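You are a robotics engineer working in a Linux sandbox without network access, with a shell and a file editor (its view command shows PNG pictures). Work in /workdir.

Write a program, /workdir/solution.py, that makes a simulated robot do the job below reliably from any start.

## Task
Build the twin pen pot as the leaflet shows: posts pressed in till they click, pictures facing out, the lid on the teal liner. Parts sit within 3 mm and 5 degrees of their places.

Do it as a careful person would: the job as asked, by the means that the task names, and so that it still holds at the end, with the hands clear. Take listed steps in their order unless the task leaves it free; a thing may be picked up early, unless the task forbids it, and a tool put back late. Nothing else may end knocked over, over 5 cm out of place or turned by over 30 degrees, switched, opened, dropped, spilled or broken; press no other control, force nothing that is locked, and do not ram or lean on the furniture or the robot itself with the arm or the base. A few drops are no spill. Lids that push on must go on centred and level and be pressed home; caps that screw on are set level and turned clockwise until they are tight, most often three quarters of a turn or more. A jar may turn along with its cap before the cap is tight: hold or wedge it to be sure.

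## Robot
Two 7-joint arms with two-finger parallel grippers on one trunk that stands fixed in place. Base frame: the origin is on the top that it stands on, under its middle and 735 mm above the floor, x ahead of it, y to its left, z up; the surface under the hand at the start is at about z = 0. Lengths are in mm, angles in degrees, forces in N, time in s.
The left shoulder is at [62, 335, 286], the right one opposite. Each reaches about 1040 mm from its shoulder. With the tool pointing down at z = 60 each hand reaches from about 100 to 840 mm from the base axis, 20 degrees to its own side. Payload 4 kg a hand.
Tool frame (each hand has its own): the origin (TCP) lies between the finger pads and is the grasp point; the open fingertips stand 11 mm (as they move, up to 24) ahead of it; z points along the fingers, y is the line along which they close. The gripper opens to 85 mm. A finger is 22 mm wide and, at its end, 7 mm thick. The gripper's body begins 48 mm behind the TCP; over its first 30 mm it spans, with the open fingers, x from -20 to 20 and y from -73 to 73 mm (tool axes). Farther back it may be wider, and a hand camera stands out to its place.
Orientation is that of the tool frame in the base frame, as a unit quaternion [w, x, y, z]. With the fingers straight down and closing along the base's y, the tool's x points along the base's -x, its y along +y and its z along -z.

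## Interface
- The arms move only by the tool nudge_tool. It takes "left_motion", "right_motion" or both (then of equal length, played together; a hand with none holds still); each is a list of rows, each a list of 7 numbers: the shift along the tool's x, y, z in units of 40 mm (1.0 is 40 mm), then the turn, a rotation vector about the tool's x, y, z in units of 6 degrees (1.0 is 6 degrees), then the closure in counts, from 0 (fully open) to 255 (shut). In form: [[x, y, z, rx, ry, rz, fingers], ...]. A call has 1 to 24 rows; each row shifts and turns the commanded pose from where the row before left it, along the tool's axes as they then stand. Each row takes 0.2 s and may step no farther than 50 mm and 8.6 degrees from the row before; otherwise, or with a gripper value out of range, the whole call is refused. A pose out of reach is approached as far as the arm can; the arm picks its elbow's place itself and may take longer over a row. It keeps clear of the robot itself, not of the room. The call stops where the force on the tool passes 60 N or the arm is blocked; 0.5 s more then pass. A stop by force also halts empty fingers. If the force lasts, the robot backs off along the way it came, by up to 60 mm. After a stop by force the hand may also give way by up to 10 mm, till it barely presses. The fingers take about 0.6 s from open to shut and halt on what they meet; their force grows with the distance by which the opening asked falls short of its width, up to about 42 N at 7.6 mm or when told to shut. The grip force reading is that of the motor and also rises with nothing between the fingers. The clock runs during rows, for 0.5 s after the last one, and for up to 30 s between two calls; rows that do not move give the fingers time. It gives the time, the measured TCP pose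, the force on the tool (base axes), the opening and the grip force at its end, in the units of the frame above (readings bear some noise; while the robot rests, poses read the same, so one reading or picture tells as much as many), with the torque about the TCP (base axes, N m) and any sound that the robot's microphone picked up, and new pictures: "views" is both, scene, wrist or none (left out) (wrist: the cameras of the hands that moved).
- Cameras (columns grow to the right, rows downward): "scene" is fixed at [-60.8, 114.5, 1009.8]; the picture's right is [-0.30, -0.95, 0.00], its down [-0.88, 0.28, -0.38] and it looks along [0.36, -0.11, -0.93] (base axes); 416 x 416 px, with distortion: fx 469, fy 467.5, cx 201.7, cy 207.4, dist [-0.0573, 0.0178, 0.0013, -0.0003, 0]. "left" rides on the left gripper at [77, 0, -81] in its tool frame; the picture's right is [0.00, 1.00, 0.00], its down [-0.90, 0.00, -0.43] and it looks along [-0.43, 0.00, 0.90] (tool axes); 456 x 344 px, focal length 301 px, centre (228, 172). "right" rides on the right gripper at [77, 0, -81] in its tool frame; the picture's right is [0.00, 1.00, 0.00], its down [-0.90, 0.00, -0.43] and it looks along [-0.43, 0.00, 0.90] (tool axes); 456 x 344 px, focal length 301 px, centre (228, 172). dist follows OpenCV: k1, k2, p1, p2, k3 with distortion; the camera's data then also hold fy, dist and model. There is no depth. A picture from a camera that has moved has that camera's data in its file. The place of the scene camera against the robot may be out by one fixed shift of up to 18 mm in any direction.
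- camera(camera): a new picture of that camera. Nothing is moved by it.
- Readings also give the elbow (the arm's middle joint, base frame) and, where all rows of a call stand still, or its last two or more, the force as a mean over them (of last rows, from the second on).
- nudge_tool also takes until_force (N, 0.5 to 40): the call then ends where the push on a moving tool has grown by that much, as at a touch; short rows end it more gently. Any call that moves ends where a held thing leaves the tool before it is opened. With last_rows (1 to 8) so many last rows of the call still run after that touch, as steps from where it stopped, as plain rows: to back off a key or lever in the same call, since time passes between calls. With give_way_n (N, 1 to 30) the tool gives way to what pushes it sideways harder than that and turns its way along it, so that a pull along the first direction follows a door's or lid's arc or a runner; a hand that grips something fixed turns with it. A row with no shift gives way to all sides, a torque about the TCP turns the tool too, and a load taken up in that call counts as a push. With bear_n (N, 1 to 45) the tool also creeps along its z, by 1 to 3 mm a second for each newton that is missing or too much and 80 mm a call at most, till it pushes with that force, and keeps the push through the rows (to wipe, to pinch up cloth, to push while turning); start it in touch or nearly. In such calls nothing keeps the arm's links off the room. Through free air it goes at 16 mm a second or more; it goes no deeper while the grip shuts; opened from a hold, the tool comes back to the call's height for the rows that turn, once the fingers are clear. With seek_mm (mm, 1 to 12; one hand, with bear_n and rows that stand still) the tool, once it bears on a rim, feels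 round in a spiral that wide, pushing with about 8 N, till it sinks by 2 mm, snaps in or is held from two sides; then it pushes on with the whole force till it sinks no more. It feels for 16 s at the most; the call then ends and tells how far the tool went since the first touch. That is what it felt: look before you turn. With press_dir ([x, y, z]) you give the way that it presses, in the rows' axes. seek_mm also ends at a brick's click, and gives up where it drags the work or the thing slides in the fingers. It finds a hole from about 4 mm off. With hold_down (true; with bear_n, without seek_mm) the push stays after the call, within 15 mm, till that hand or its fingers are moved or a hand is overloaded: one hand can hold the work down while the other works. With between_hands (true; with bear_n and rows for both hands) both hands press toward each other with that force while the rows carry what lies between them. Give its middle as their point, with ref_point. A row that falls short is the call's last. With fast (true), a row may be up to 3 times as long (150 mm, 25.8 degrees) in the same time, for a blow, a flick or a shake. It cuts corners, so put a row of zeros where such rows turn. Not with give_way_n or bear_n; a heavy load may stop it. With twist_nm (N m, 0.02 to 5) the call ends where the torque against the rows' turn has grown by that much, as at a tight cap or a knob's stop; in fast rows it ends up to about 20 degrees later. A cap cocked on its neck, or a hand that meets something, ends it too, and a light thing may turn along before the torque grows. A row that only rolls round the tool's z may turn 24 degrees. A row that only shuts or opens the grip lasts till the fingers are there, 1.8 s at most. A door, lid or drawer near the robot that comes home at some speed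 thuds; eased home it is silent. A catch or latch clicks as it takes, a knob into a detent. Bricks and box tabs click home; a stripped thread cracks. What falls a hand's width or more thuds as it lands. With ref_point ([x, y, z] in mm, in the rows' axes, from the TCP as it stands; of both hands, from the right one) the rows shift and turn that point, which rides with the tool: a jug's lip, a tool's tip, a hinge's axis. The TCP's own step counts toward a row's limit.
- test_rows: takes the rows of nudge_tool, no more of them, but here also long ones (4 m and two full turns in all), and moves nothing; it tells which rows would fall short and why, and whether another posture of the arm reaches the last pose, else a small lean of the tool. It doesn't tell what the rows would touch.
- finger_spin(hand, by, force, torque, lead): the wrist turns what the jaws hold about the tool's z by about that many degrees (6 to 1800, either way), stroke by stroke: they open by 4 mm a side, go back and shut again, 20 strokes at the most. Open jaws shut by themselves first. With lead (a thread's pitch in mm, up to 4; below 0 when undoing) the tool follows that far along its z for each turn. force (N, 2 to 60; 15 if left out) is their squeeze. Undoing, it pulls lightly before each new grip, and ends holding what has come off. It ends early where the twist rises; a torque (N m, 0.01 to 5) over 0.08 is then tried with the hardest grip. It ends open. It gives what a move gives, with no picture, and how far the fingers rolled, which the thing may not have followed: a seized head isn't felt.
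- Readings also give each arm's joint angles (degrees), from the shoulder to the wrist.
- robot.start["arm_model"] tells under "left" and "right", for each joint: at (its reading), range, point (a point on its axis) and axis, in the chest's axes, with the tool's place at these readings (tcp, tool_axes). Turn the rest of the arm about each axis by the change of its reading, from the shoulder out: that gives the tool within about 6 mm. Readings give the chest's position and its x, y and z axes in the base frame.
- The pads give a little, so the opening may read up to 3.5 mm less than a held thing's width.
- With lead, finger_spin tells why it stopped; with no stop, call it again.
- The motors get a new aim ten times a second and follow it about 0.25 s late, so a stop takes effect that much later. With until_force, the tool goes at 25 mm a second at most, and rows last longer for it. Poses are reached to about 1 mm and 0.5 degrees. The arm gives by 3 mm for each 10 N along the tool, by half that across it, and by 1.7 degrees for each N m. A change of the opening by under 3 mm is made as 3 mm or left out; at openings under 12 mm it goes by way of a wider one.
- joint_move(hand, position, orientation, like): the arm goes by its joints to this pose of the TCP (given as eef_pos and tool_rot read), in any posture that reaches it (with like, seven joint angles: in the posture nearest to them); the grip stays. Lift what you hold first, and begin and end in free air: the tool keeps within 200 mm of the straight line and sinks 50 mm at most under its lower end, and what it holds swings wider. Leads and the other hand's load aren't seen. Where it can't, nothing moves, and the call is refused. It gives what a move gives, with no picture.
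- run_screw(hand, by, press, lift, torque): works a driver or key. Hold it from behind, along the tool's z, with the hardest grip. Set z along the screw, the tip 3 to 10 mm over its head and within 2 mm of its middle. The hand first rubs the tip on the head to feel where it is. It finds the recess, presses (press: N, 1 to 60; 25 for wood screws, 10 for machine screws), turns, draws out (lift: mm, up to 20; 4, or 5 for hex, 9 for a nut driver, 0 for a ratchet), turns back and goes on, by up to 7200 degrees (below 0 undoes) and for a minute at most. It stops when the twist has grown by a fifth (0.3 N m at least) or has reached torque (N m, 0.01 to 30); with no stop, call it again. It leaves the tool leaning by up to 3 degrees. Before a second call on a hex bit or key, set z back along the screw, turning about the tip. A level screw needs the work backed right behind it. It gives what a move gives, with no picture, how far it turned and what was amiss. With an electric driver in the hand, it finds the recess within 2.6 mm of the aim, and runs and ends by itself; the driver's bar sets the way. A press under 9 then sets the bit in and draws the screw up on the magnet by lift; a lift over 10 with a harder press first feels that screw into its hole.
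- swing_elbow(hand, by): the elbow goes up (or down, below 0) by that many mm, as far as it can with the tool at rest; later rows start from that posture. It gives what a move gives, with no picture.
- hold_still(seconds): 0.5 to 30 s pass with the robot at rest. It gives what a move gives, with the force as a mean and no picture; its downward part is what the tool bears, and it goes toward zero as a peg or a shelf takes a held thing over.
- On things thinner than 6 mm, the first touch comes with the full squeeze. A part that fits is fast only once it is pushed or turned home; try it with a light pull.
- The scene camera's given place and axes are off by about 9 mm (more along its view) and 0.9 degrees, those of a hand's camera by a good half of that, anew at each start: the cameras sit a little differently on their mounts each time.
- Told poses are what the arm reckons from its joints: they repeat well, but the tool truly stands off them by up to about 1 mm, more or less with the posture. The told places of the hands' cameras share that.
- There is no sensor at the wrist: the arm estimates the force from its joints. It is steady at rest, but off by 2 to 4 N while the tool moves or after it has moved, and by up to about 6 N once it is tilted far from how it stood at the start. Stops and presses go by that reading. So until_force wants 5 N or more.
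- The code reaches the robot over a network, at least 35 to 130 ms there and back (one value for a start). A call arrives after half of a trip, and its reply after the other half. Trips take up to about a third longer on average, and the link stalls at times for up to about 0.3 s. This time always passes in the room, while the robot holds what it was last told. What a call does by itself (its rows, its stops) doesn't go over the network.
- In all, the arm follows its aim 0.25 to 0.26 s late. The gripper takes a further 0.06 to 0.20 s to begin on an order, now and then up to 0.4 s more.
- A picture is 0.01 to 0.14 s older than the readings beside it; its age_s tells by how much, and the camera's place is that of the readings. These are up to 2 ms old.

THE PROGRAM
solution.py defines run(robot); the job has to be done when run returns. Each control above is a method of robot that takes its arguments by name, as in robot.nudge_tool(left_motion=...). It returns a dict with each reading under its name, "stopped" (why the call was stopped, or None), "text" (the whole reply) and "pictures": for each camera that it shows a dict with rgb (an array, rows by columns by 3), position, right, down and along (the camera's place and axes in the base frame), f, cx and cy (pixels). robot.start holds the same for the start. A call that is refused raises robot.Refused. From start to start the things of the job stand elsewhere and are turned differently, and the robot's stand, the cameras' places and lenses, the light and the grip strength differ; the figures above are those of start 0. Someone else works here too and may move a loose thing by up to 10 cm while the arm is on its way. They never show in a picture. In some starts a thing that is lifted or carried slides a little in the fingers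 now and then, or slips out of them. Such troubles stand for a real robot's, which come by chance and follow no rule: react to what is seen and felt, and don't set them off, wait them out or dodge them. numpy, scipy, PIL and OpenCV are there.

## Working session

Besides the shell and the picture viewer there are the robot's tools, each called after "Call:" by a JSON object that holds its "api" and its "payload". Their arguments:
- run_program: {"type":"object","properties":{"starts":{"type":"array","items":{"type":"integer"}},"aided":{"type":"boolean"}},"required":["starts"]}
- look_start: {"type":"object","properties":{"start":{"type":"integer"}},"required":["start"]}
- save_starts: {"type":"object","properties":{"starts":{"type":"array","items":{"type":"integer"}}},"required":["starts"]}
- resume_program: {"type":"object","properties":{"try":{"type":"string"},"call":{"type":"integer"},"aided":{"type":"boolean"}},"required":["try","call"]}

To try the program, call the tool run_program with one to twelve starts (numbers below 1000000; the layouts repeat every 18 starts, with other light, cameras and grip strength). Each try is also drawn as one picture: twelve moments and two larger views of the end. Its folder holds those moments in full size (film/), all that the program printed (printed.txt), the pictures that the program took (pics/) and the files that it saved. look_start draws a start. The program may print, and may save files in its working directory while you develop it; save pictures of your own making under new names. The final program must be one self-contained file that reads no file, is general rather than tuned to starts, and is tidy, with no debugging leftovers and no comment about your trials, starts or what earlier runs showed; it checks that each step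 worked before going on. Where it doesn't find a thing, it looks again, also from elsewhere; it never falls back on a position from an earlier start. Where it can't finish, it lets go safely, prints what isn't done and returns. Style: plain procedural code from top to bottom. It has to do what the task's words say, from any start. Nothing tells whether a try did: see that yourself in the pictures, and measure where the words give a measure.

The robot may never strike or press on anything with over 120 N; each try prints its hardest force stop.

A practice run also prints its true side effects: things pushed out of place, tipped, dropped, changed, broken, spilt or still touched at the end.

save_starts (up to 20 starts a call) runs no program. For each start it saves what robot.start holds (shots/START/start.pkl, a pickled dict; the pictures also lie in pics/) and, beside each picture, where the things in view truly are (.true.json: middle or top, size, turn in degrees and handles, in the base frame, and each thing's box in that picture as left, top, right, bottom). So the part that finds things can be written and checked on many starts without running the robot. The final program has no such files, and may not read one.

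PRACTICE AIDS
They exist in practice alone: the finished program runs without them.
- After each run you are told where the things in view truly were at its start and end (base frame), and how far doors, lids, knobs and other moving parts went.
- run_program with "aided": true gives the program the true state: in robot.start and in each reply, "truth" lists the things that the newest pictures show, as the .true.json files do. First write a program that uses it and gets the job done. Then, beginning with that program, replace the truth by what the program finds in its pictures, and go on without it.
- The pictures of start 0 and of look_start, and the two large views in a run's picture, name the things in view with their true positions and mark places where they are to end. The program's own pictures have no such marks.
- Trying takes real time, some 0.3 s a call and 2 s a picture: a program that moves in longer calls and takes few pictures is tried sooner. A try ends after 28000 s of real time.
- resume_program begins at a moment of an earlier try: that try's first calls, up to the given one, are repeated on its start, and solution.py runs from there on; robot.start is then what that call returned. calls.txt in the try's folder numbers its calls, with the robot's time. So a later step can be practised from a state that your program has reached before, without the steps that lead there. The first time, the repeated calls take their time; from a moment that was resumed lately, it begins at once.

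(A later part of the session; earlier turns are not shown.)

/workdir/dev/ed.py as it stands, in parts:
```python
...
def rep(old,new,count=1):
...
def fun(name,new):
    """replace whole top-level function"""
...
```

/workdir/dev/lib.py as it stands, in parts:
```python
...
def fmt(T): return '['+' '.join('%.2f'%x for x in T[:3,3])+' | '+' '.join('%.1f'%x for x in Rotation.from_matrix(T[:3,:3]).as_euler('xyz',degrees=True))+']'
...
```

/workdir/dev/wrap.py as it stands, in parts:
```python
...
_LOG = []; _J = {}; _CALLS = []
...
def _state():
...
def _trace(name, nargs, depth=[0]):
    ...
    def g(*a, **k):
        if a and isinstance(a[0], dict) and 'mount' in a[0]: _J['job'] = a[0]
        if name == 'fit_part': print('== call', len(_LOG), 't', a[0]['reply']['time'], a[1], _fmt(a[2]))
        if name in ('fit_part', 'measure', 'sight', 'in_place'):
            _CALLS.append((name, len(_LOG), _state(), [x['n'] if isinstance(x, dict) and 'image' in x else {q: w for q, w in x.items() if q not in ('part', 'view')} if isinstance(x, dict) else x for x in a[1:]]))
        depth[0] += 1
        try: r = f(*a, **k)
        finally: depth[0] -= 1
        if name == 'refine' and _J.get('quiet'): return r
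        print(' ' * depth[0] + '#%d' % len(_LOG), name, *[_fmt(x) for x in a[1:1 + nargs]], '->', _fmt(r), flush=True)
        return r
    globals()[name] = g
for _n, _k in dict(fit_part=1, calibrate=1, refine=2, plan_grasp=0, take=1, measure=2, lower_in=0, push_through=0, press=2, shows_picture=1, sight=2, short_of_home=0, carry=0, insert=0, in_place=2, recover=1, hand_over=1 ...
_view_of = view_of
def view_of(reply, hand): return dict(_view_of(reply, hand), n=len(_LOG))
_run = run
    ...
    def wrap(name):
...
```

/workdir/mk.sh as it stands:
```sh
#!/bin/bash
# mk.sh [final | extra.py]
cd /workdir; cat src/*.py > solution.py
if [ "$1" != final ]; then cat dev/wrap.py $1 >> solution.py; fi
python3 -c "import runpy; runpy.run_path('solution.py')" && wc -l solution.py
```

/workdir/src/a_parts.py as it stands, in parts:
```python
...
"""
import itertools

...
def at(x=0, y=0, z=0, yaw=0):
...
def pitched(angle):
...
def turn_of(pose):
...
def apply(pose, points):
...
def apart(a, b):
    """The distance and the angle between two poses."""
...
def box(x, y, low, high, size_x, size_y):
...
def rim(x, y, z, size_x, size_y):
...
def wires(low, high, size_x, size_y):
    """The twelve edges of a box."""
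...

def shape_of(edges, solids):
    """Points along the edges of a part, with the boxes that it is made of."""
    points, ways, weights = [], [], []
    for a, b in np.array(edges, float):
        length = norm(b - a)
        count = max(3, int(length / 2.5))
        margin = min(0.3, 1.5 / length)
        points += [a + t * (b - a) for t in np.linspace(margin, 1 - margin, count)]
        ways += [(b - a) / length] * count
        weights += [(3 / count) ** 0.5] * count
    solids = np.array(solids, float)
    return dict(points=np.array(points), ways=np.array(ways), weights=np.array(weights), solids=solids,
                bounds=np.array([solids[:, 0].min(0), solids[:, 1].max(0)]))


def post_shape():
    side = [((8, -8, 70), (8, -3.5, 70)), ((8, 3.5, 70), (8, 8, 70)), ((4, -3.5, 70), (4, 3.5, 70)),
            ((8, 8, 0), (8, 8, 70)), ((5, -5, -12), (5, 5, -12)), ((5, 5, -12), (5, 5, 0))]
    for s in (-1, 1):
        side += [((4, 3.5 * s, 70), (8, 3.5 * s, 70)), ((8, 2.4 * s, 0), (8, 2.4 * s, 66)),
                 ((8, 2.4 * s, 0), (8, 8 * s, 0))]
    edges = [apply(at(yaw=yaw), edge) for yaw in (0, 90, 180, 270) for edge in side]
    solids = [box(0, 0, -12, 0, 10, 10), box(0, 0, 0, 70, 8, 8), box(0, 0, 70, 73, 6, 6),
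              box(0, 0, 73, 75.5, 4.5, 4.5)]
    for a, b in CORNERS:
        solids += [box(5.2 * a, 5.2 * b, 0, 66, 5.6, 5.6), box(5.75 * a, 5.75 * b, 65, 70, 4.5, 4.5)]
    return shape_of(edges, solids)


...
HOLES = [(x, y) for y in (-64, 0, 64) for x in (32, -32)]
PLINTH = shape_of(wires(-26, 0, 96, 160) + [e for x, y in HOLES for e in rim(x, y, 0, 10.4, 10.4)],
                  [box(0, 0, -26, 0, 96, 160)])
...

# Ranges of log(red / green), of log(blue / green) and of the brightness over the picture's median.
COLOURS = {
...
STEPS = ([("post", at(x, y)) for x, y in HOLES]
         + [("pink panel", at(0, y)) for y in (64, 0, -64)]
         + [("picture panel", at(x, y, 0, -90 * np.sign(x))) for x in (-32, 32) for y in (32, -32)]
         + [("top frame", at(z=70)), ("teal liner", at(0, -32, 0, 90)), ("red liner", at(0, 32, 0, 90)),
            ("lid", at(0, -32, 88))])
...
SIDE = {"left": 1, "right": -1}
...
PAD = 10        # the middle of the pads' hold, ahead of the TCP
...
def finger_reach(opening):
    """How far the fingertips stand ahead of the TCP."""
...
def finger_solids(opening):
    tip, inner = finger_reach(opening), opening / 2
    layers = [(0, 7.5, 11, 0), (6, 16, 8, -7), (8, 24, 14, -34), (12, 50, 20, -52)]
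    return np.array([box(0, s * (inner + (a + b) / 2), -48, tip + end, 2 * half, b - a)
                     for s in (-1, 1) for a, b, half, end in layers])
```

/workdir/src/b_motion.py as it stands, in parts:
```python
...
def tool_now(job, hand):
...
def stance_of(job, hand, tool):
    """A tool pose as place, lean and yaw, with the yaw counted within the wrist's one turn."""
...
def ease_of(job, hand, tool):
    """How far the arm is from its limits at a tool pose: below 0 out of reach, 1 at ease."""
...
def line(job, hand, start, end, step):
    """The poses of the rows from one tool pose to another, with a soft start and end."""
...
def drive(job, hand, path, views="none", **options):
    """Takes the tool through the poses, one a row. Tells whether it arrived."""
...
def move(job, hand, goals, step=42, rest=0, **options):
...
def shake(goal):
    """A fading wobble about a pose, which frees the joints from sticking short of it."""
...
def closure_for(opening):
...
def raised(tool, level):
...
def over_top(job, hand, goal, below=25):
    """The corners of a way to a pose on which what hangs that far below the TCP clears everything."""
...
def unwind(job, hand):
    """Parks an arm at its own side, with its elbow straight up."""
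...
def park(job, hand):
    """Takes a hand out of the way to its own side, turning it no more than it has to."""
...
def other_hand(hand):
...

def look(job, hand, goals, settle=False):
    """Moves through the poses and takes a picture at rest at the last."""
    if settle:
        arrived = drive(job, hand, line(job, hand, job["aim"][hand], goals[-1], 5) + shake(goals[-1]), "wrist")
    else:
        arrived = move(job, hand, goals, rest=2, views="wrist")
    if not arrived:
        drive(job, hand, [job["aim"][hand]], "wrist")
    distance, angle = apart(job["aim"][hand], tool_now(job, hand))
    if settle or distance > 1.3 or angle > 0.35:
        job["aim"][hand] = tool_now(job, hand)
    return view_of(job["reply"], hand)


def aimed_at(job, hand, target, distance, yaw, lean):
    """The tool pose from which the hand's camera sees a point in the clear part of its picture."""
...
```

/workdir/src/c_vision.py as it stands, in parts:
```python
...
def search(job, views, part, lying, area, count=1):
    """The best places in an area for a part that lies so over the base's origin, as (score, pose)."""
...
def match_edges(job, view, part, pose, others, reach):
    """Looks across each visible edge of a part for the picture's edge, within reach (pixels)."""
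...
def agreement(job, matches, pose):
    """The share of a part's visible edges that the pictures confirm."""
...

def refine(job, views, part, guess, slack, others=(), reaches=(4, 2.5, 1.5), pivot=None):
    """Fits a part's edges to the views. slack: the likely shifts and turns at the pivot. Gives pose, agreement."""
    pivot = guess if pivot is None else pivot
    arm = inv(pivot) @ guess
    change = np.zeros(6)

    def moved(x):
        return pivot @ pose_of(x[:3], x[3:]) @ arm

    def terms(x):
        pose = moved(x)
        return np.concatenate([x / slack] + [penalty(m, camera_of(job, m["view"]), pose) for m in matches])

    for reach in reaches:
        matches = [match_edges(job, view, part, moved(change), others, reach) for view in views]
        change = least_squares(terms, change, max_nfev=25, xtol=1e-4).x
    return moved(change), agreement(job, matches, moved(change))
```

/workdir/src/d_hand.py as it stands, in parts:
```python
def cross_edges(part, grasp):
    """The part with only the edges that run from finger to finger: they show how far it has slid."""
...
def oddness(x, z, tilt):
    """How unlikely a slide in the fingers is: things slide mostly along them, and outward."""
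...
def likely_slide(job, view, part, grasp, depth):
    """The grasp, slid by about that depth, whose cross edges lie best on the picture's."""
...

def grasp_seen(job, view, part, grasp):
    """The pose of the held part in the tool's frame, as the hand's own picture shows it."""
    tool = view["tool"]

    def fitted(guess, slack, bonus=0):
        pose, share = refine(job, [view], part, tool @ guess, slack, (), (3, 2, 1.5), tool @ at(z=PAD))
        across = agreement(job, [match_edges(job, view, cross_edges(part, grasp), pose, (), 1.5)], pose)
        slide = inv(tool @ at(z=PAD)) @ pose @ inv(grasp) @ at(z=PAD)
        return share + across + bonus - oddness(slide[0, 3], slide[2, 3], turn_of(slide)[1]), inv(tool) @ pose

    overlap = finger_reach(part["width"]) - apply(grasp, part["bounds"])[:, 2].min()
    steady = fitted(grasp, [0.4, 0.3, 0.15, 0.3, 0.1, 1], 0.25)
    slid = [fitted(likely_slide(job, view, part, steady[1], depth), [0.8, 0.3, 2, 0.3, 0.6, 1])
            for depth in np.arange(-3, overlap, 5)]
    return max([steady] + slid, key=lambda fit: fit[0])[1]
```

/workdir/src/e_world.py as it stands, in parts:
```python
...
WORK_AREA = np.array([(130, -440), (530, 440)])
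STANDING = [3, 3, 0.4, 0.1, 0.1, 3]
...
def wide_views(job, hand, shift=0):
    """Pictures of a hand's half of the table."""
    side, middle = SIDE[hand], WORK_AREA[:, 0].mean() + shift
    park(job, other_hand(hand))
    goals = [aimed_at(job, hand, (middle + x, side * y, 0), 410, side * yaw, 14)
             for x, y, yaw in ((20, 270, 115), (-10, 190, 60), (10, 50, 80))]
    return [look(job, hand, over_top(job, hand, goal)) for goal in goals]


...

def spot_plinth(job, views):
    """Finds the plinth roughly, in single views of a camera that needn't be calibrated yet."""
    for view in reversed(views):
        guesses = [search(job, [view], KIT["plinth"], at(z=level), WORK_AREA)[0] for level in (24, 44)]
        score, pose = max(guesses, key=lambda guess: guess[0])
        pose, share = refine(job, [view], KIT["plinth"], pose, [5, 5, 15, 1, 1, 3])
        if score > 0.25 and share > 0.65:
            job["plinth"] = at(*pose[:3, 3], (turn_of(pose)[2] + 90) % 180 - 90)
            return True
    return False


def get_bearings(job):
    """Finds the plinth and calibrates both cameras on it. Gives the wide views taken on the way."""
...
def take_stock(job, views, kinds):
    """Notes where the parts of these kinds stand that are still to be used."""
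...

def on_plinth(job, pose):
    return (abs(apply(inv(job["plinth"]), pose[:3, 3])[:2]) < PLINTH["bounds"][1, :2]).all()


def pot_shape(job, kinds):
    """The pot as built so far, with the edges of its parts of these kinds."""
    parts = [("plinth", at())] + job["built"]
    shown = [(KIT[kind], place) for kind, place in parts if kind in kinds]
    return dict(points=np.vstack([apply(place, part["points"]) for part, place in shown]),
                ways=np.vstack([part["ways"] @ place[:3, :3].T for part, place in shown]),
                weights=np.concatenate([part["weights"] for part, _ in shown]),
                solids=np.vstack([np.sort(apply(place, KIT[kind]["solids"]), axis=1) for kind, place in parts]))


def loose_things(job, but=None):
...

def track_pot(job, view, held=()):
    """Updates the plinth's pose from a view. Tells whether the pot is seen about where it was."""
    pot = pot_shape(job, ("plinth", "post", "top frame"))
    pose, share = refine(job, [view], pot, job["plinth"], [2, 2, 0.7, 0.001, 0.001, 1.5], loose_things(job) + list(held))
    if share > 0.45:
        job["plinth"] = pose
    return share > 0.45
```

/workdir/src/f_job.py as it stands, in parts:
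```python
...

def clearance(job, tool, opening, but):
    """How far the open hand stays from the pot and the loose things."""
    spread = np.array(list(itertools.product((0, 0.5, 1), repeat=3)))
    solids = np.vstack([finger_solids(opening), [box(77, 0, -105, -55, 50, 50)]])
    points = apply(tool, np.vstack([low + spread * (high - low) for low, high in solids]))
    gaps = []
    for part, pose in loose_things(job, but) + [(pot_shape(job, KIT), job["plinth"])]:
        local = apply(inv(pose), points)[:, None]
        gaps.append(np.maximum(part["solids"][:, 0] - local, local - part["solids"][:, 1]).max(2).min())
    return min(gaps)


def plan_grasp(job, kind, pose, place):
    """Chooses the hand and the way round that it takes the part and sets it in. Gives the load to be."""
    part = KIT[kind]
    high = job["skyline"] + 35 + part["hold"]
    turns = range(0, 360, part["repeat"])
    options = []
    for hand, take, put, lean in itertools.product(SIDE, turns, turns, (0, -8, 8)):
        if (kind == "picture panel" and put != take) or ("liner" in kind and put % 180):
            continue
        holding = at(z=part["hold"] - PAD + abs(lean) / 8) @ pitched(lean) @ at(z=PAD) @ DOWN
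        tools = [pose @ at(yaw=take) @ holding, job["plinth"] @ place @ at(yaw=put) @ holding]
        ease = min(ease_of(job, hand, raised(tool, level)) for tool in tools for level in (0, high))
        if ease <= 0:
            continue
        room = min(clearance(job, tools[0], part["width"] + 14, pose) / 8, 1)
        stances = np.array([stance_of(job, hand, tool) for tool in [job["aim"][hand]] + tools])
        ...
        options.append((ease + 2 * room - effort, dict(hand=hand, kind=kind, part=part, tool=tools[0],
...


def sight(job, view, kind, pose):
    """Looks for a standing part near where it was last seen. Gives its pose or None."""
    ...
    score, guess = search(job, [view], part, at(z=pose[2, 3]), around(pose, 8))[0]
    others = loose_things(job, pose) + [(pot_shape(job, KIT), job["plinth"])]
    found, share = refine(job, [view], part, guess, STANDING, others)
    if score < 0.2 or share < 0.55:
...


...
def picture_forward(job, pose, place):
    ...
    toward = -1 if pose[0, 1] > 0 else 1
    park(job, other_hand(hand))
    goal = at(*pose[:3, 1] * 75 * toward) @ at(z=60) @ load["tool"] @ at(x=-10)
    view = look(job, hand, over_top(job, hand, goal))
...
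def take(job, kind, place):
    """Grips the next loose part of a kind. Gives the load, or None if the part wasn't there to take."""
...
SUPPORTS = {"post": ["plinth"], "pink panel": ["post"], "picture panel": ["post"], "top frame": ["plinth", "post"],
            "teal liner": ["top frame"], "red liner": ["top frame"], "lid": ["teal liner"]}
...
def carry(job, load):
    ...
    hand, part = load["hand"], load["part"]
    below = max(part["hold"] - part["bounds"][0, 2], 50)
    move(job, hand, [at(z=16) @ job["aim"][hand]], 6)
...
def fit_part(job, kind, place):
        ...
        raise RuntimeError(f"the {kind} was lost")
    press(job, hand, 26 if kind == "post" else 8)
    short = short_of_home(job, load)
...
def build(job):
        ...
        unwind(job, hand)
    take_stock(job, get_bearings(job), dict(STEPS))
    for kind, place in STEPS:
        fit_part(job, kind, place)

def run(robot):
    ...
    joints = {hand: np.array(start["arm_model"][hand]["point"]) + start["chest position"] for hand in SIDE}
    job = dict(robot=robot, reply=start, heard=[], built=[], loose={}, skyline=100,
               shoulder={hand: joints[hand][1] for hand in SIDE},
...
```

View /workdir/pics/a.png

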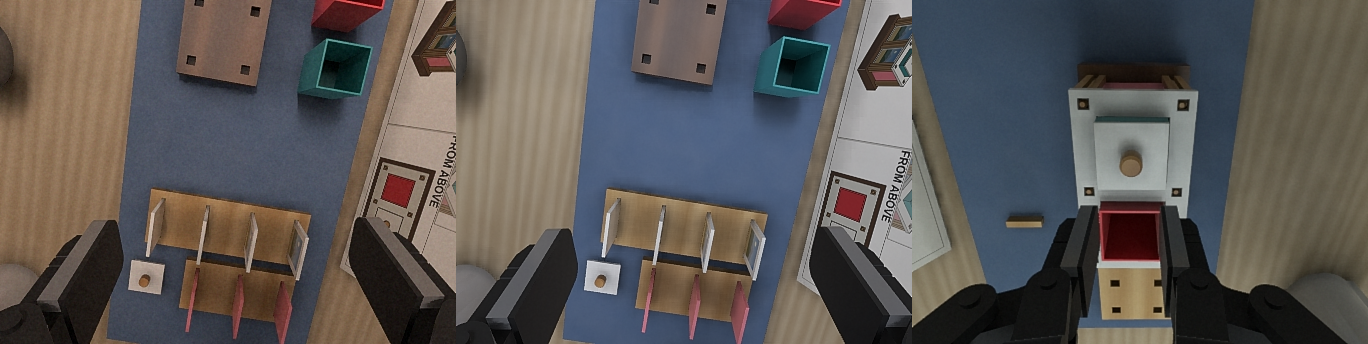

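```bash
cd /workdir && cp -r src src_v1 && cat > /tmp/e.py <<'E'
exec(open('/workdir/dev/ed.py').read())
# ---- parts
fun('wires','''def wires(solid):
    """The twelve edges of a box."""
    corners = itertools.product(*np.transpose(solid))
    return [(a, b) for a, b in itertools.combinations(corners, 2) if np.count_nonzero(np.subtract(a, b)) == 1]
''')
rep('''def post_shape():''','''def blocks(solids, marks=()):
    """A shape of plain boxes, with further edges on them."""
    return shape_of([edge for solid in solids for edge in wires(solid)] + list(marks), solids)


def post_shape():''')
s=open('/workdir/src/a_parts.py').read()
a=s.index('PLINTH = '); b=s.index('# Ranges of log')
s=s[:a]+'''PLINTH = blocks([box(0, 0, -26, 0, 96, 160)], [e for x, y in HOLES for e in rim(x, y, 0, 10.4, 10.4)])
PANEL = blocks([box(0, 0, 0, 69, 55, 4)])
FRAME = shape_of(wires(box(0, 0, 0, 6, 82, 146)) + [e for x, y in HOLES for e in rim(x, y, 6, 7.5, 7.5)]
                 + [e for y in (-32, 32) for z in (0, 6) for e in rim(0, y, z, 48, 48)],
                 [box(x, 0, 0, 6, 17, 146) for x in (-32.5, 32.5)]
                 + [box(0, y, 0, 6, 82, 17 if y else 16) for y in (-64.5, 0, 64.5)])
LINER = shape_of(wires(box(0, 0, 0, 88, 46, 46)) + rim(0, 0, 88, 42, 42),
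                 [box(x, 0, 0, 88, 2, 46) for x in (-22, 22)] + [box(0, y, 0, 88, 46, 2) for y in (-22, 22)]
                 + [box(0, 0, 0, 2, 46, 46)])
LID = shape_of(wires(box(0, 0, 0, 3, 46, 46)),
               [box(0, 0, -7, 0, 41, 41), box(0, 0, 0, 3, 46, 46), box(0, 0, 3, 17.5, 14, 14)])
FLOOR = shape_of([((0, 0, 0), (1, 0, 0))], [box(0, 0, -200, 0, 2000, 2000)])

# A part's origin lies in the face that it rests on in the pot (the plinth's in its top), and the
# fingers close along its y. rest: its origin over the mat as laid out; repeat: the turn after which
# it looks the same; width: between the fingers; hold: the level of the TCP; travel: from where it
# meets its seat to where it is home; push: the force that it is pressed home with.
KIT = {
    "plinth": dict(PLINTH, colour="brown", rest=26, repeat=180),
    "post": dict(post_shape(), colour="wood", rest=13, repeat=90, width=16, hold=63, travel=12, push=26),
    "pink panel": dict(PANEL, colour="pink", rest=0, repeat=180, width=4, hold=60, travel=70, push=8),
    "picture panel": dict(PANEL, colour="white", rest=0, repeat=180, width=4, hold=60, travel=70, push=8),
    "top frame": dict(FRAME, colour="white", rest=12, repeat=180, width=16, hold=14, travel=5.5, push=18),
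    "teal liner": dict(LINER, colour="teal", rest=0, repeat=90, width=46, hold=98.5, travel=76, push=18),
    "red liner": dict(LINER, colour="red", rest=0, repeat=90, width=46, hold=98.5, travel=76, push=18),
    "lid": dict(LID, colour="white", rest=7, repeat=90, width=14, hold=28.5, travel=7, push=24),
}

'''+s[b:]
s=s.replace('''    return np.array([box(0, s * (inner + (a + b) / 2), -48, tip + end, 2 * half, b - a)
                     for s in (-1, 1) for a, b, half, end in layers])
''','''    return np.array([box(0, s * (inner + (a + b) / 2), -48, tip + end, 2 * half, b - a)
                     for s in (-1, 1) for a, b, half, end in layers])


@functools.cache
def hand_shape(opening):
    """The fingers, the gripper's body and the camera."""
    return blocks(list(finger_solids(opening)) + [box(0, 0, -78, -48, 40, 130), box(0, 0, -160, -78, 80, 84),
                                                  box(75, 0, -115, -62, 46, 50)])

''').replace('import itertools','import functools\nimport itertools')
open('/workdir/src/a_parts.py','w').write(s)

# ---- motion
fun('look','''def look(job, hand, goals, settle=False):
    """Moves through the poses and takes a picture at rest at the last."""
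    if settle:
        arrived = drive(job, hand, line(job, hand, job["aim"][hand], goals[-1], 5) + shake(goals[-1]), "wrist")
    else:
        arrived = move(job, hand, goals, rest=2, views="wrist")
    if not arrived:
        drive(job, hand, [job["aim"][hand]], "wrist")
    distance, angle = apart(job["aim"][hand], tool_now(job, hand))
    if settle or distance > 1.3 or angle > 0.35:
        job["aim"][hand] = tool_now(job, hand)
    return view_of(job["reply"], hand)
''')

# ---- in hand
fun('grasp_seen','''def grasp_seen(job, views, part, grasp, others):
    """The pose of the held part in the tool's frame. The first view is that of the hand which holds it."""
    own, tool = views[0], views[0]["tool"]
    pads = tool @ at(z=PAD)

    def fitted(guess, slack, bonus=0):
        pose = refine(job, views, part, tool @ guess, slack, others, (3, 2, 1.5), pads)[0]
        shares = [confirmed(job, view, part, pose, others) for view in views]
        slide = inv(pads) @ pose @ inv(grasp) @ at(z=PAD)
        merit = shares[0] + 3 * sum(shares[1:]) + confirmed(job, own, cross_edges(part, grasp), pose, others)
        return merit + bonus - oddness(slide[0, 3], slide[2, 3], turn_of(slide)[1]), inv(tool) @ pose

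    depths = np.arange(-3, finger_reach(part["width"]) - apply(grasp, part["bounds"])[:, 2].min(), 5)
    steady = fitted(grasp, [0.4, 0.3, 0.15, 0.3, 0.1, 1], 0.3 * len(views))
    guesses = [likely_slide(job, own, part, steady[1], depth) for depth in depths]
    if views[1:]:
        tries = [refine(job, views[1:], part, pads @ pitched(tilt) @ at(z=depth - PAD) @ steady[1],
                        [4, 0.3, 4, 0.3, 5, 1], others, (5, 2.5), pads) for depth in depths for tilt in (-9, 0, 9)]
        guesses = [inv(tool) @ pose for pose, _ in sorted(tries, key=lambda fit: fit[1])[-3:]]
    return max([steady] + [fitted(guess, [0.8, 0.3, 2, 0.3, 0.6, 1]) for guess in guesses], key=lambda fit: fit[0])[1]
''')
rep('''def refine(job''','''def confirmed(job, view, part, pose, others):
    return agreement(job, [match_edges(job, view, part, pose, others, 1.5)], pose)


def refine(job''')

# ---- world
rep('(10, 50, 80))]','(0, -40, 80))]')
rep('((20, 270, 115), (-10, 190, 60),','((20, 260, 115), (-10, 150, 60),')
fun('spot_plinth','''def spot_plinth(job, views):
    """Finds the plinth roughly, in single views of a camera that needn't be calibrated yet."""
    fits = [refine(job, [view], KIT["plinth"], guess, [5, 5, 15, 1, 1, 3]) for view in views for level in (24, 44)
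            for score, guess in search(job, [view], KIT["plinth"], at(z=level), WORK_AREA, 2) if score > 0.2]
    pose, share = max(fits, key=lambda fit: fit[1], default=(at(), 0))
    job["plinth"] = at(*pose[:3, 3], (turn_of(pose)[2] + 90) % 180 - 90)
    return share > 0.72
''')
rep('''def on_plinth(''','''def rack_of(poses, low, high, margin, slot):
    """The board that some parts of a kind stand in, as shape and pose."""
    spots = apply(inv(poses[0]), [pose[:3, 3] for pose in poses])[:, :2]
    board = box(*(spots.min(0) + spots.max(0)) / 2, low, high, *(np.ptp(spots, axis=0) + margin))
    return blocks([board], [edge for spot in spots for edge in rim(*spot, high, *slot)]), poses[0]


def note_stands(job):
    """Notes the racks and rails under the parts as they are laid out."""
    racks = [("post", -13, 0, (36, 36), (11, 11)), ("pink panel", 0, 12, (76, 36), (56, 5)),
             ("picture panel", 0, 12, (76, 36), (56, 5))]
    rails = blocks([box(0, y, -12, 0, 36, 8) for y in (-64, 64)])
    job["stands"] = ([rack_of(job["loose"][kind], *sizes) for kind, *sizes in racks if job["loose"][kind]]
                     + [(rails, pose) for pose in job["loose"]["top frame"]] + [(FLOOR, at(z=job["mat"]))])


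def on_plinth(''')
rep('''def track_pot(job, view, held=()):
    """Updates the plinth's pose from a view. Tells whether the pot is seen about where it was."""
    pot = pot_shape(job, ("plinth", "post", "top frame"))
    pose, share = refine(job, [view], pot, job["plinth"], [2, 2, 0.7, 0.001, 0.001, 1.5], loose_things(job) + list(held))
    if share > 0.45:
        job["plinth"] = pose
    return share > 0.45
''','''def all_things(job, but=None):
    return loose_things(job, but) + [(pot_shape(job, KIT), job["plinth"])] + job["stands"]


def pot_seen(job, views, guess, held=()):
    pot = pot_shape(job, ("plinth", "post", "top frame"))
    return refine(job, views, pot, guess, [2, 2, 0.7, 0.001, 0.001, 1.5], loose_things(job) + list(held))


def track_pot(job, view, held=()):
    """Updates the plinth's pose from a view. Tells whether the pot is seen about where it was."""
    pose, share = pot_seen(job, [view], job["plinth"], held)
    if share > 0.65:
        job["plinth"] = pose
    return share > 0.65


def views_around(job, hand, spot, distance):
    """Pictures of a spot from all the sides that a hand can look from."""
    park(job, other_hand(hand))
    job["closure"][hand] = 0
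    goals = []
    for yaw in range(0, 360, 72):
        choice = [raised(aimed_at(job, hand, spot, distance, yaw + distance, lean), job["skyline"] + 55) for lean in (-8, 5, 20)]
        goals += [goal for goal in choice if ease_of(job, hand, goal) > 0.2][:1]
    now = stance_of(job, hand, job["aim"][hand])[6]
    goals.sort(key=lambda goal: stance_of(job, hand, goal)[6], reverse=bool(now > 180 - 40 * SIDE[hand]))
    return [look(job, hand, over_top(job, hand, goal)) for goal in goals]
''')

# ---- job
fun('clearance','''def gap_between(a, b):
    """How far two things, each a shape and a pose, are from touching."""
    gaps = [50]
    for (edges, here), (body, there) in ((a, b), (b, a)):
        points = apply(inv(there) @ here, edges["points"])
        near = points[np.maximum(body["bounds"][0] - points, points - body["bounds"][1]).max(1) < 12][:, None]
        if len(near):
            gaps.append(np.maximum(body["solids"][:, 0] - near, near - body["solids"][:, 1]).max(2).min())
    return min(gaps)


def clearance(tool, opening, things):
    return min(gap_between((hand_shape(opening), tool), thing) for thing in things)
''')
rep('''clearance(job, tools[0], part["width"] + 14, pose) / 8, 1)''','''clearance(tools[0], part["width"] + 14, things) / 8, 1)''')
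rep('''    options = []
    for hand, take,''','''    things = all_things(job, pose)
    options = []
    for hand, take,''')
rep('''    others = loose_things(job, pose) + [(pot_shape(job, KIT), job["plinth"])]
    found, share = refine(job, [view], part, guess, STANDING, others)''','''    found, share = refine(job, [view], part, guess, STANDING, all_things(job, pose))''')
rep('''    park(job, other_hand(hand))
    goal = at(*pose[:3, 1] * 75 * toward) @ at(z=60)''','''    make_room(job, load)
    goal = at(*pose[:3, 1] * 75 * toward) @ at(z=75)''')
rep('''        park(job, other_hand(hand))
        job["closure"][hand] = closure_for(opening)''','''        make_room(job, load)
        job["closure"][hand] = closure_for(opening)''')
rep('''def sight(''','''def side_station(job, hand):
    """Where a hand stands to see the faces of a panel that the other one holds over the pot."""
    return aimed_at(job, hand, apply(job["plinth"], (0, 0, 85)), 390, 180 + 54 * SIDE[hand], -40)


def make_room(job, load):
    """Parks the other hand, unless it stands well away at its station and is needed there."""
    helper = other_hand(load["hand"])
    standing_by = "panel" in load["kind"] and apart(job["aim"][helper], side_station(job, helper))[0] < 20
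    if not standing_by or norm((job["aim"][helper] - load["tool"])[:2, 3]) < 350:
        park(job, helper)


def sight(''')
fun('measure','''def side_view(job, load, held):
    """The other hand's picture of the load, with its camera placed by the pot."""
    helper = other_hand(load["hand"])
    station = side_station(job, helper)
    job["closure"][helper] = 0
    view = look(job, helper, [station if apart(job["aim"][helper], station)[0] > 20 else job["aim"][helper]])
    view["told"] = job["plinth"] @ inv(pot_seen(job, [view], job["plinth"], held)[0]) @ view["told"]
    return view


def measure(job, load, view):
    """Finds the held part and its seat in a view, and so the tool's pose with the part home."""
    held = [(load["part"], view["tool"] @ load["grasp"]), (dict(solids=view["fingers"]), view["tool"])]
    if not track_pot(job, view, held):
        return False
    views = [view, side_view(job, load, held)] if "panel" in load["kind"] else [view]
    load["grasp"] = grasp_seen(job, views, load["part"], load["grasp"], held[1:])
    held[0] = (load["part"], view["tool"] @ load["grasp"])
    support = refine(job, [view], pot_shape(job, SUPPORTS[load["kind"]]), job["plinth"],
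                     [0.7, 0.7, 0.05, 0.001, 0.001, 1], loose_things(job) + held, (3, 1.5))[0]
    load["home"] = support @ load["place"] @ inv(load["grasp"])
    return True
''')
rep('''    below = max(part["hold"] - part["bounds"][0, 2], 50)''','''    below = max(np.ptp(part["bounds"][:, 2]) + 12, 50)''')
rep('26 if kind == "post" else 8','part["push"]')
rep('''    take_stock(job, get_bearings(job), dict(STEPS))
''','''    take_stock(job, get_bearings(job), dict(STEPS))
    note_stands(job)
''')
rep('loose={},','loose={}, stands=[],')
E
python3 /tmp/e.py; python3 - <<'E'
s=open('/workdir/dev/wrap.py').read()
s=s.replace("        try: r = f(*a, **k)\n        finally: depth[0] -= 1","        if name in ('grasp_seen', 'find_stray', 'spot_plinth'): _J['quiet'] = True\n        try: r = f(*a, **k)\n        finally: depth[0] -= 1\n        if name in ('grasp_seen', 'find_stray', 'spot_plinth'): _J['quiet'] = False")
s=s.replace("fit_part=1,","fit_part=1, grasp_seen=0, spot_plinth=0, find_stray=1,")
open('/workdir/dev/wrap.py','w').write(s)
E
cat > dev/rig_views.py <<'E'

# rig: builds up to a step, then lets parts go on the way and records views of them
def _custom(robot):
    seed = int(robot.start['pictures']['left']['rgb'].sum()) % 100000
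    rng = np.random.default_rng(seed)
    first = int(rng.choice([0, 1, 2, 3, 4, 6, 7, 8, 9, 10, 11, 13, 13, 13, 13]))
    def build(job):
        for hand in SIDE: unwind(job, hand)
        take_stock(job, get_bearings(job), dict(STEPS)); note_stands(job)
        for kind, place in STEPS[:first]: fit_part(job, kind, place)
        picks = [first] + [int(i) for i in rng.permutation([i for i in (5, 8, 12, 13, 14, 15, 16) if i > first])[:4]]
        for i in picks:
            kind, place = STEPS[i]
            load = take(job, kind, place)
            if not load: continue
            hand, part = load['hand'], load['part']
            move(job, hand, [at(z=16) @ job['aim'][hand]], 6)
            goals = over_top(job, hand, job['plinth'] @ load['place'] @ inv(load['grasp']), max(np.ptp(part['bounds'][:, 2]) + 12, 50))[:2]
            path = [p for a, b in zip([job['aim'][hand]] + goals, goals) for p in line(job, hand, a, b, 42)]
            cut = rng.integers(2, len(path))
            rows = [np.r_[s[:3, 3] / 40, turn_of(s) / 6, 255 if k < cut else closure_for(part['width'] + 12)].tolist() for k, s in enumerate(inv(a) @ b for a, b in zip([job['aim'][hand]] + path, path))]
            for k in range(0, len(rows), 24): job['reply'] = robot.nudge_tool(**{hand + '_motion': rows[k:k + 24]})
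            job['aim'][hand] = path[-1]
            spot = np.r_[path[min(cut + 2, len(path) - 1)][:2, 3], job['mat']]
            views = views_around(job, hand, spot, 380)
            name = {'post': 'grooved post', 'top frame': 'white top frame', 'lid': 'liner lid'}.get(kind, kind)
            known = [apply(p, part['bounds'].mean(0)) for p in job['loose'][kind] + [job['plinth'] @ p for k, p in job['built'] if k == kind]] + _J.setdefault('fell', [])
            T = [t for v in views for t in _LOG[v['n'] - 1][2]['truth'] if t['name'] == name and all(norm(t['centre'] - k) > 5 for k in known)]
            if T:
                views += views_around(job, hand, np.array(T[0]['centre']), 260); _J['fell'].append(np.array(T[0]['centre']))
            print('DROP', kind, T[:1])
            _CALLS.append(('drop', len(_LOG), _state(), [kind, hand, spot, [v['n'] for v in views], T[:1]]))
    globals()['build'] = build
    _run(robot)
E
./mk.sh dev/rig_views.py; cat > /tmp/a.py <<'E'
exec(open('/workdir/dev/lib.py').read())
D=pickle.load(open('runs/012_start3/log.pkl','rb')); log=D['log']
st=None
for name,n,job,a in D['calls']:
    if name!='fit_part': continue
    if st is None: note_stands(job); st=job['stands']; print([(s['bounds'],fmt(p)) for s,p in st][:3])
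    job['stands']=st; t=time.time(); l=plan_grasp(job,a[0],job['loose'][a[0]][0],a[1]); print(a[0],l['hand'],fmt(l['tool']),'%.1f'%clearance(l['tool'],l['part']['width']+14,all_things(job,job['loose'][a[0]][0])),'%.2f'%(time.time()-t))
for h in SIDE: s=side_station(job,h); print(fmt(s),ease_of(job,h,s),apply(s,(0,0,-310)),apply(s,(77,0,-81)))
look=lambda job,hand,g:g[-1]; park=lambda *a:0
for h,sp in(('left',(300,280,9)),('left',(300,50,9)),('right',(400,-260,9)),('right',(310,160,9)),('left',(255,-262,9))): print(h,sp,[[round(stance_of(job,h,g)[6]) for g in views_around(job,h,np.array(sp),d)] for d in (380,260)])
E
python3 /tmp/a.py
```

```text
1100 solution.py
[(array([[ -73., -114.,  -13.],
       [  18.,   18.,    0.]]), '[335.00 327.00 21.80 | 0.0 0.0 0.0]'), (array([[-38., -78.,   0.],
       [ 38.,  78.,  12.]]), '[386.00 -263.00 8.80 | 0.0 0.0 90.0]'), (array([[-38., -79.,   0.],
       [ 38., 138.,  12.]]), '[385.00 -171.00 8.80 | 0.0 0.0 90.0]')]Traceback (most recent call last):
  File "/tmp/a.py", line 7, in <module>
    job['stands']=st; t=time.time(); l=plan_grasp(job,a[0],job['loose'][a[0]][0],a[1]); print(a[0],l['hand'],fmt(l['tool']),'%.1f'%clearance(l['tool'],l['part']['width']+14,all_things(job,job['loose'][a[0]][0])),'%.2f'%(time.time()-t))
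                                       ~~~~~~~~~~^^^^^^^^^^^^^^^^^^^^^^^^^^^^^^^^^^^^^
  File "/workdir/src/f_job.py", line 34, in plan_grasp
    room = min(clearance(tools[0], part["width"] + 14, things) / 8, 1)
               ~~~~~~~~~^^^^^^^^^^^^^^^^^^^^^^^^^^^^^^^^^^^^^^
  File "/workdir/src/f_job.py", line 16, in clearance
    return min(gap_between((hand_shape(opening), tool), thing) for thing in things)
  File "/workdir/src/f_job.py", line 16, in <genexpr>
    return min(gap_between((hand_shape(opening), tool), thing) for thing in things)
               ~~~~~~~~~~~^^^^^^^^^^^^^^^^^^^^^^^^^^^^^^^^^^^^
  File "/workdir/src/f_job.py", line 9, in gap_between
    near = points[np.maximum(body["bounds"][0] - points, points - body["bounds"][1]).max(1) < 12][:, None]
                             ~~~~^^^^^^^^^^
KeyError: 'bounds'
```

```bash
cd /workdir && cat > /tmp/e.py <<'E'
exec(open('/workdir/dev/ed.py').read())
fun('pot_shape','''def pot_shape(job, kinds):
    """The pot as built so far, with the edges of its parts of these kinds."""
    parts = [("plinth", at())] + job["built"]
    shown = [(KIT[kind], place) for kind, place in parts if kind in kinds]
    solids = np.vstack([np.sort(apply(place, KIT[kind]["solids"]), axis=1) for kind, place in parts])
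    return dict(points=np.vstack([apply(place, part["points"]) for part, place in shown]),
                ways=np.vstack([part["ways"] @ place[:3, :3].T for part, place in shown]),
                weights=np.concatenate([part["weights"] for part, _ in shown]),
                solids=solids, bounds=bounds_of(solids))
''')
rep('bounds=np.array([solids[:, 0].min(0), solids[:, 1].max(0)]))','bounds=bounds_of(solids))')
rep('def shape_of(','''def bounds_of(solids):
    return np.array([solids[:, 0].min(0), solids[:, 1].max(0)])


def shape_of(''')
E
python3 /tmp/e.py; ./mk.sh dev/rig_views.py; python3 /tmp/a.py | tail -25
```

```text
1105 solution.py
       [ 38., 138.,  12.]]), '[385.00 -171.00 8.80 | 0.0 0.0 90.0]')]
post left [335.00 327.00 84.80 | 180.0 0.0 90.0] 8.0 0.20
post right [280.00 325.61 85.70 | -180.0 8.0 -90.0] 17.5 0.10
post left [335.00 279.00 84.80 | -180.0 0.0 -90.0] 8.0 0.26
post left [280.00 229.61 85.70 | -180.0 8.0 -90.0] 8.0 0.37
post left [281.39 279.00 85.70 | 180.0 8.0 -0.0] 24.3 0.24
post left [335.00 231.00 84.80 | -180.0 0.0 -90.0] 41.6 0.35
pink panel right [386.00 -263.00 68.80 | -180.0 0.0 -90.0] 19.1 0.08
pink panel right [326.00 -263.00 68.80 | 180.0 0.0 90.0] 44.5 0.08
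pink panel right [446.00 -263.00 68.80 | 180.0 0.0 90.0] 44.5 0.05
picture panel right [385.00 -171.00 68.80 | 180.0 0.0 90.0] 19.1 0.04
picture panel right [265.00 -169.61 69.70 | 180.0 8.0 90.0] 16.5 0.04
picture panel right [325.00 -171.00 68.80 | -180.0 0.0 -90.0] 50.0 0.04
picture panel right [446.00 -171.00 68.80 | 180.0 0.0 90.0] 50.0 0.03
top frame left [434.00 254.00 34.80 | 180.0 0.0 -0.0] 2.9 0.04
teal liner left [435.00 43.00 107.30 | -180.0 0.0 -90.0] 28.9 0.14
red liner left [435.00 123.00 107.30 | -180.0 0.0 -90.0] 28.7 0.14
lid left [256.00 -263.00 43.30 | -180.0 0.0 -90.0] 11.2 0.16
[444.07 281.22 303.52 | 180.0 40.0 54.0] 0.7950247120688403 [561.19 442.43 541.  ] [509.34 371.07 316.08]
[443.37 -86.58 303.67 | 180.0 40.0 -54.0] 1 [ 560.5  -247.79  541.14] [ 508.65 -176.43  316.22]
left (300, 280, 9) [[20, 92, 164, 236, 308], [44, 116, 188, 260, 332]]
left (300, 50, 9) [[20, 92, 164, 236], [-28, 44, 116, 188, 260]]
right (400, -260, 9) [[92, 164, 236, 308], [44, 116, 188, 260, 332]]
right (310, 160, 9) [[92, 164, 236, 308, 380], [116, 188, 260, 332, 404]]
left (255, -262, 9) [[-52, 92, 164, 236], [-28, 44, 116, 188, 260]]
```

```bash
cd /workdir && cat > /tmp/e.py <<'E'
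exec(open('/workdir/dev/ed.py').read())
rep('''        room = min(clearance(tools[0], part["width"] + 14, things) / 8, 1)''','''        room = min(min(clearance(tool, part["width"] + 14, things) for tool in tools) / 8, 1)''')
E
python3 /tmp/e.py; ./mk.sh dev/rig_views.py; python3 /tmp/a.py | grep panel
```

```text
1105 solution.py
pink panel right [386.00 -263.00 68.80 | -180.0 0.0 -90.0] 19.1 0.18
pink panel right [326.00 -263.00 68.80 | 180.0 0.0 90.0] 44.5 0.22
pink panel right [446.00 -263.00 68.80 | 180.0 0.0 90.0] 44.5 0.13
picture panel right [385.00 -171.00 68.80 | 180.0 0.0 90.0] 19.1 0.12
picture panel right [265.00 -169.61 69.70 | 180.0 8.0 90.0] 16.5 0.10
picture panel right [325.00 -171.00 68.80 | -180.0 0.0 -90.0] 50.0 0.12
picture panel right [446.00 -171.00 68.80 | 180.0 0.0 90.0] 50.0 0.10
```

Call:
{"api": "run_program", "payload": {"starts": [7,8,9,10,11,12,13,14,15,16], "aided": true}}

```text
start 7: the program ran to its end; ended at 434 s after 136 calls; force stops 0; side effects: none; picture: runs/013_start7/film.png
truly, at the start (base frame, mm): pen pot plinth middle [310.0, 98.0, 22.0], turned -90.0 degrees; picture panel middle [445.0, -170.0, 44.0], turned -90.0 degrees; picture panel middle [385.0, -170.0, 44.0], turned -90.0 degrees; picture panel middle [325.0, -170.0, 44.0], turned -90.0 degrees; picture panel middle [265.0, -170.0, 44.0], turned -90.0 degrees; pink panel middle [445.0, -262.0, 44.0], turned -90.0 degrees; pink panel middle [385.0, -262.0, 44.0], turned -90.0 degrees; pink panel middle [325.0, -262.0, 44.0], turned -90.0 degrees; white top frame middle [435.0, 255.0, 24.0], turned -90.0 degrees; red liner middle [435.0, 124.0, 53.0], turned -90.0 degrees; teal liner middle [435.0, 44.0, 53.0], turned -90.0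 degrees; liner lid middle [255.0, -262.0, 21.0], turned -90.0 degrees; grooved post middle [280.0, 232.0, 54.0], turned -90.0 degrees; grooved post middle [280.0, 280.0, 54.0], turned -90.0 degrees; grooved post middle [335.0, 232.0, 54.0], turned -90.0 degrees; grooved post middle [335.0, 280.0, 54.0], turned -90.0 degrees
truly, at the end (base frame, mm): pen pot plinth middle [310.0, 97.0, 22.0], turned -90.0 degrees; picture panel middle [445.0, -170.0, 44.0], turned -90.0 degrees; picture panel middle [385.0, -170.0, 44.0], turned -90.0 degrees; picture panel middle [325.0, -170.0, 44.0], turned -90.0 degrees; picture panel middle [265.0, -170.0, 44.0], turned -90.0 degrees; pink panel middle [445.0, -262.0, 44.0], turned -90.0 degrees; pink panel middle [385.0, -262.0, 44.0], turned -90.0 degrees; pink panel middle [325.0, -262.0, 44.0], turned -90.0 degrees; white top frame middle [435.0, 255.0, 24.0], turned -90.0 degrees; red liner middle [115.0, 159.0, 23.0], turned 48.0 degrees; teal liner middle [406.0, 149.0, 43.0], turned -90.0 degrees; liner lid middle [304.0, -14.0, 21.0], turned -90.0 degrees; grooved post middle [278.0, 33.0, 67.0], turned -90.0 degrees; grooved post middle [342.0, 33.0, 67.0], turned -90.0 degrees; grooved post middle [335.0, 232.0, 54.0], turned -90.0 degrees; grooved post middle [289.0, 243.0, 30.0], turned 15.0 degrees
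                                                                                                                                                                                                                                                                                                                                                                                                                                                                                                                                                                                                                                                                                                                                                                                                                                                                                                                                                                                                                                                                                                                                                                                                                                                                                                                                                                                                                                                                                                                                                                                                                                                                                                                                                                                                                                                                                                                                                                                                                                                                                                                                                                                                                                                                                                                                                                                                                                                                         
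END built 3 real 619 s cpu 83 {'left': '[0.76 -4.26 -11.39|-0.4 -0.2 -0.3]', 'right': '[-0.53 4.57 -4.06|-0.5 0.6 -0.5]'}

start 8: the program ran to its end; ended at 250 s after 70 calls; force stops 0; side effects: none; picture: runs/013_start8/film.png
truly, at the start (base frame, mm): pen pot plinth middle [310.0, 98.0, 22.0], turned -90.0 degrees; picture panel middle [445.0, -170.0, 44.0], turned -90.0 degrees; picture panel middle [385.0, -170.0, 44.0], turned -90.0 degrees; picture panel middle [325.0, -170.0, 44.0], turned -90.0 degrees; pink panel middle [445.0, -262.0, 44.0], turned -90.0 degrees; pink panel middle [385.0, -262.0, 44.0], turned -90.0 degrees; pink panel middle [325.0, -262.0, 44.0], turned -90.0 degrees; white top frame middle [435.0, 255.0, 24.0], turned -90.0 degrees; red liner middle [435.0, 124.0, 53.0], turned -90.0 degrees; teal liner middle [435.0, 44.0, 53.0], turned -90.0 degrees; grooved post middle [280.0, 232.0, 54.0], turned -90.0 degrees; grooved post middle [280.0, 280.0, 54.0], turned -90.0 degrees; grooved post middle [280.0, 328.0, 54.0], turned -90.0 degrees; grooved post middle [335.0, 232.0, 54.0], turned -90.0 degrees; grooved post middle [335.0, 280.0, 54.0], turned -90.0 degrees; grooved post middle [335.0, 328.0, 54.0], turned -90.0 degrees
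truly, at the end (base frame, mm): pen pot plinth middle [310.0, 98.0, 22.0], turned -90.0 degrees; picture panel middle [445.0, -170.0, 44.0], turned -90.0 degrees; picture panel middle [385.0, -170.0, 44.0], turned -90.0 degrees; picture panel middle [325.0, -170.0, 44.0], turned -90.0 degrees; picture panel middle [265.0, -170.0, 44.0], turned -90.0 degrees; pink panel middle [385.0, -262.0, 44.0], turned -90.0 degrees; pink panel middle [325.0, -262.0, 44.0], turned -90.0 degrees; white top frame middle [435.0, 255.0, 24.0], turned -90.0 degrees; red liner middle [435.0, 124.0, 53.0], turned -90.0 degrees; teal liner middle [435.0, 44.0, 53.0], turned -90.0 degrees; grooved post middle [280.0, 232.0, 54.0], turned -90.0 degrees; grooved post middle [280.0, 280.0, 54.0], turned -90.0 degrees; grooved post middle [277.0, 35.0, 67.0], turned -90.0 degrees; grooved post middle [335.0, 232.0, 54.0], turned -90.0 degrees; grooved post middle [341.0, 34.0, 67.0], turned -90.0 degrees; grooved post middle [342.0, 98.0, 67.0], turned -91.0 degrees
                                                                                                                                                                                                                                                                                                                                                                                                                                                                                                                                                                                                                                                                                                                                                                                                                                                                                                                                                                                                                                                                                                                                                                                                                                                                                                                                                                                            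                                                                                                                                                                                                                                                                                                                                                                                                                                                                                                                                                                                                                                                                                                                                                                                                                                                                                                                                                                                                                                                                                  
END built 3 real 506 s cpu 77 {'left': '[4.01 -3.58 6.34|-0.3 0.2 -0.8]', 'right': '[-2.51 2.10 7.45|-0.6 0.4 0.0]'}

start 9: the program ran to its end; ended at 714 s after 264 calls; force stops 0; side effects: none; picture: runs/013_start9/film.png
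truly, at the start (base frame, mm): pen pot plinth middle [310.0, 98.0, 22.0], turned -90.0 degrees; picture panel middle [445.0, -170.0, 44.0], turned -90.0 degrees; picture panel middle [385.0, -170.0, 44.0], turned -90.0 degrees; picture panel middle [325.0, -170.0, 44.0], turned -90.0 degrees; picture panel middle [265.0, -170.0, 44.0], turned -90.0 degrees; pink panel middle [445.0, -262.0, 44.0], turned -90.0 degrees; pink panel middle [385.0, -262.0, 44.0], turned -90.0 degrees; pink panel middle [325.0, -262.0, 44.0], turned -90.0 degrees; white top frame middle [435.0, 255.0, 24.0], turned -90.0 degrees; red liner middle [435.0, 124.0, 53.0], turned -90.0 degrees; teal liner middle [435.0, 44.0, 53.0], turned -90.0 degrees; liner lid middle [255.0, -262.0, 21.0], turned -90.0 degrees; grooved post middle [280.0, 232.0, 54.0], turned -90.0 degrees; grooved post middle [280.0, 280.0, 54.0], turned -90.0 degrees; grooved post middle [280.0, 328.0, 54.0], turned -90.0 degrees; grooved post middle [335.0, 232.0, 54.0], turned -90.0 degrees
truly, at the end (base frame, mm): pen pot plinth middle [310.0, 100.0, 22.0], turned -90.0 degrees; picture panel middle [278.0, 132.0, 70.0], turned -90.0 degrees; picture panel middle [355.0, -23.0, 36.0], turned 164.0 degrees; picture panel middle [334.0, 55.0, 69.0], turned -157.0 degrees; picture panel middle [265.0, -170.0, 44.0], turned -90.0 degrees; pink panel middle [310.0, 100.0, 70.0], turned 0.0 degrees; pink panel middle [310.0, 163.0, 70.0], turned 0.0 degrees; pink panel middle [310.0, 36.0, 70.0], turned 0.0 degrees; white top frame middle [359.0, 195.0, 68.0], turned -100.0 degrees; red liner middle [411.0, 103.0, 32.0], turned -33.0 degrees; teal liner middle [439.0, 41.0, 53.0], turned -91.0 degrees; liner lid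 middle [253.0, -261.0, 21.0], turned -99.0 degrees; grooved post middle [278.0, 36.0, 67.0], turned -90.0 degrees; grooved post middle [342.0, 100.0, 67.0], turned -90.0 degrees; grooved post middle [342.0, 36.0, 67.0], turned -89.0 degrees; grooved post middle [278.0, 164.0, 67.0], turned -89.0 degrees
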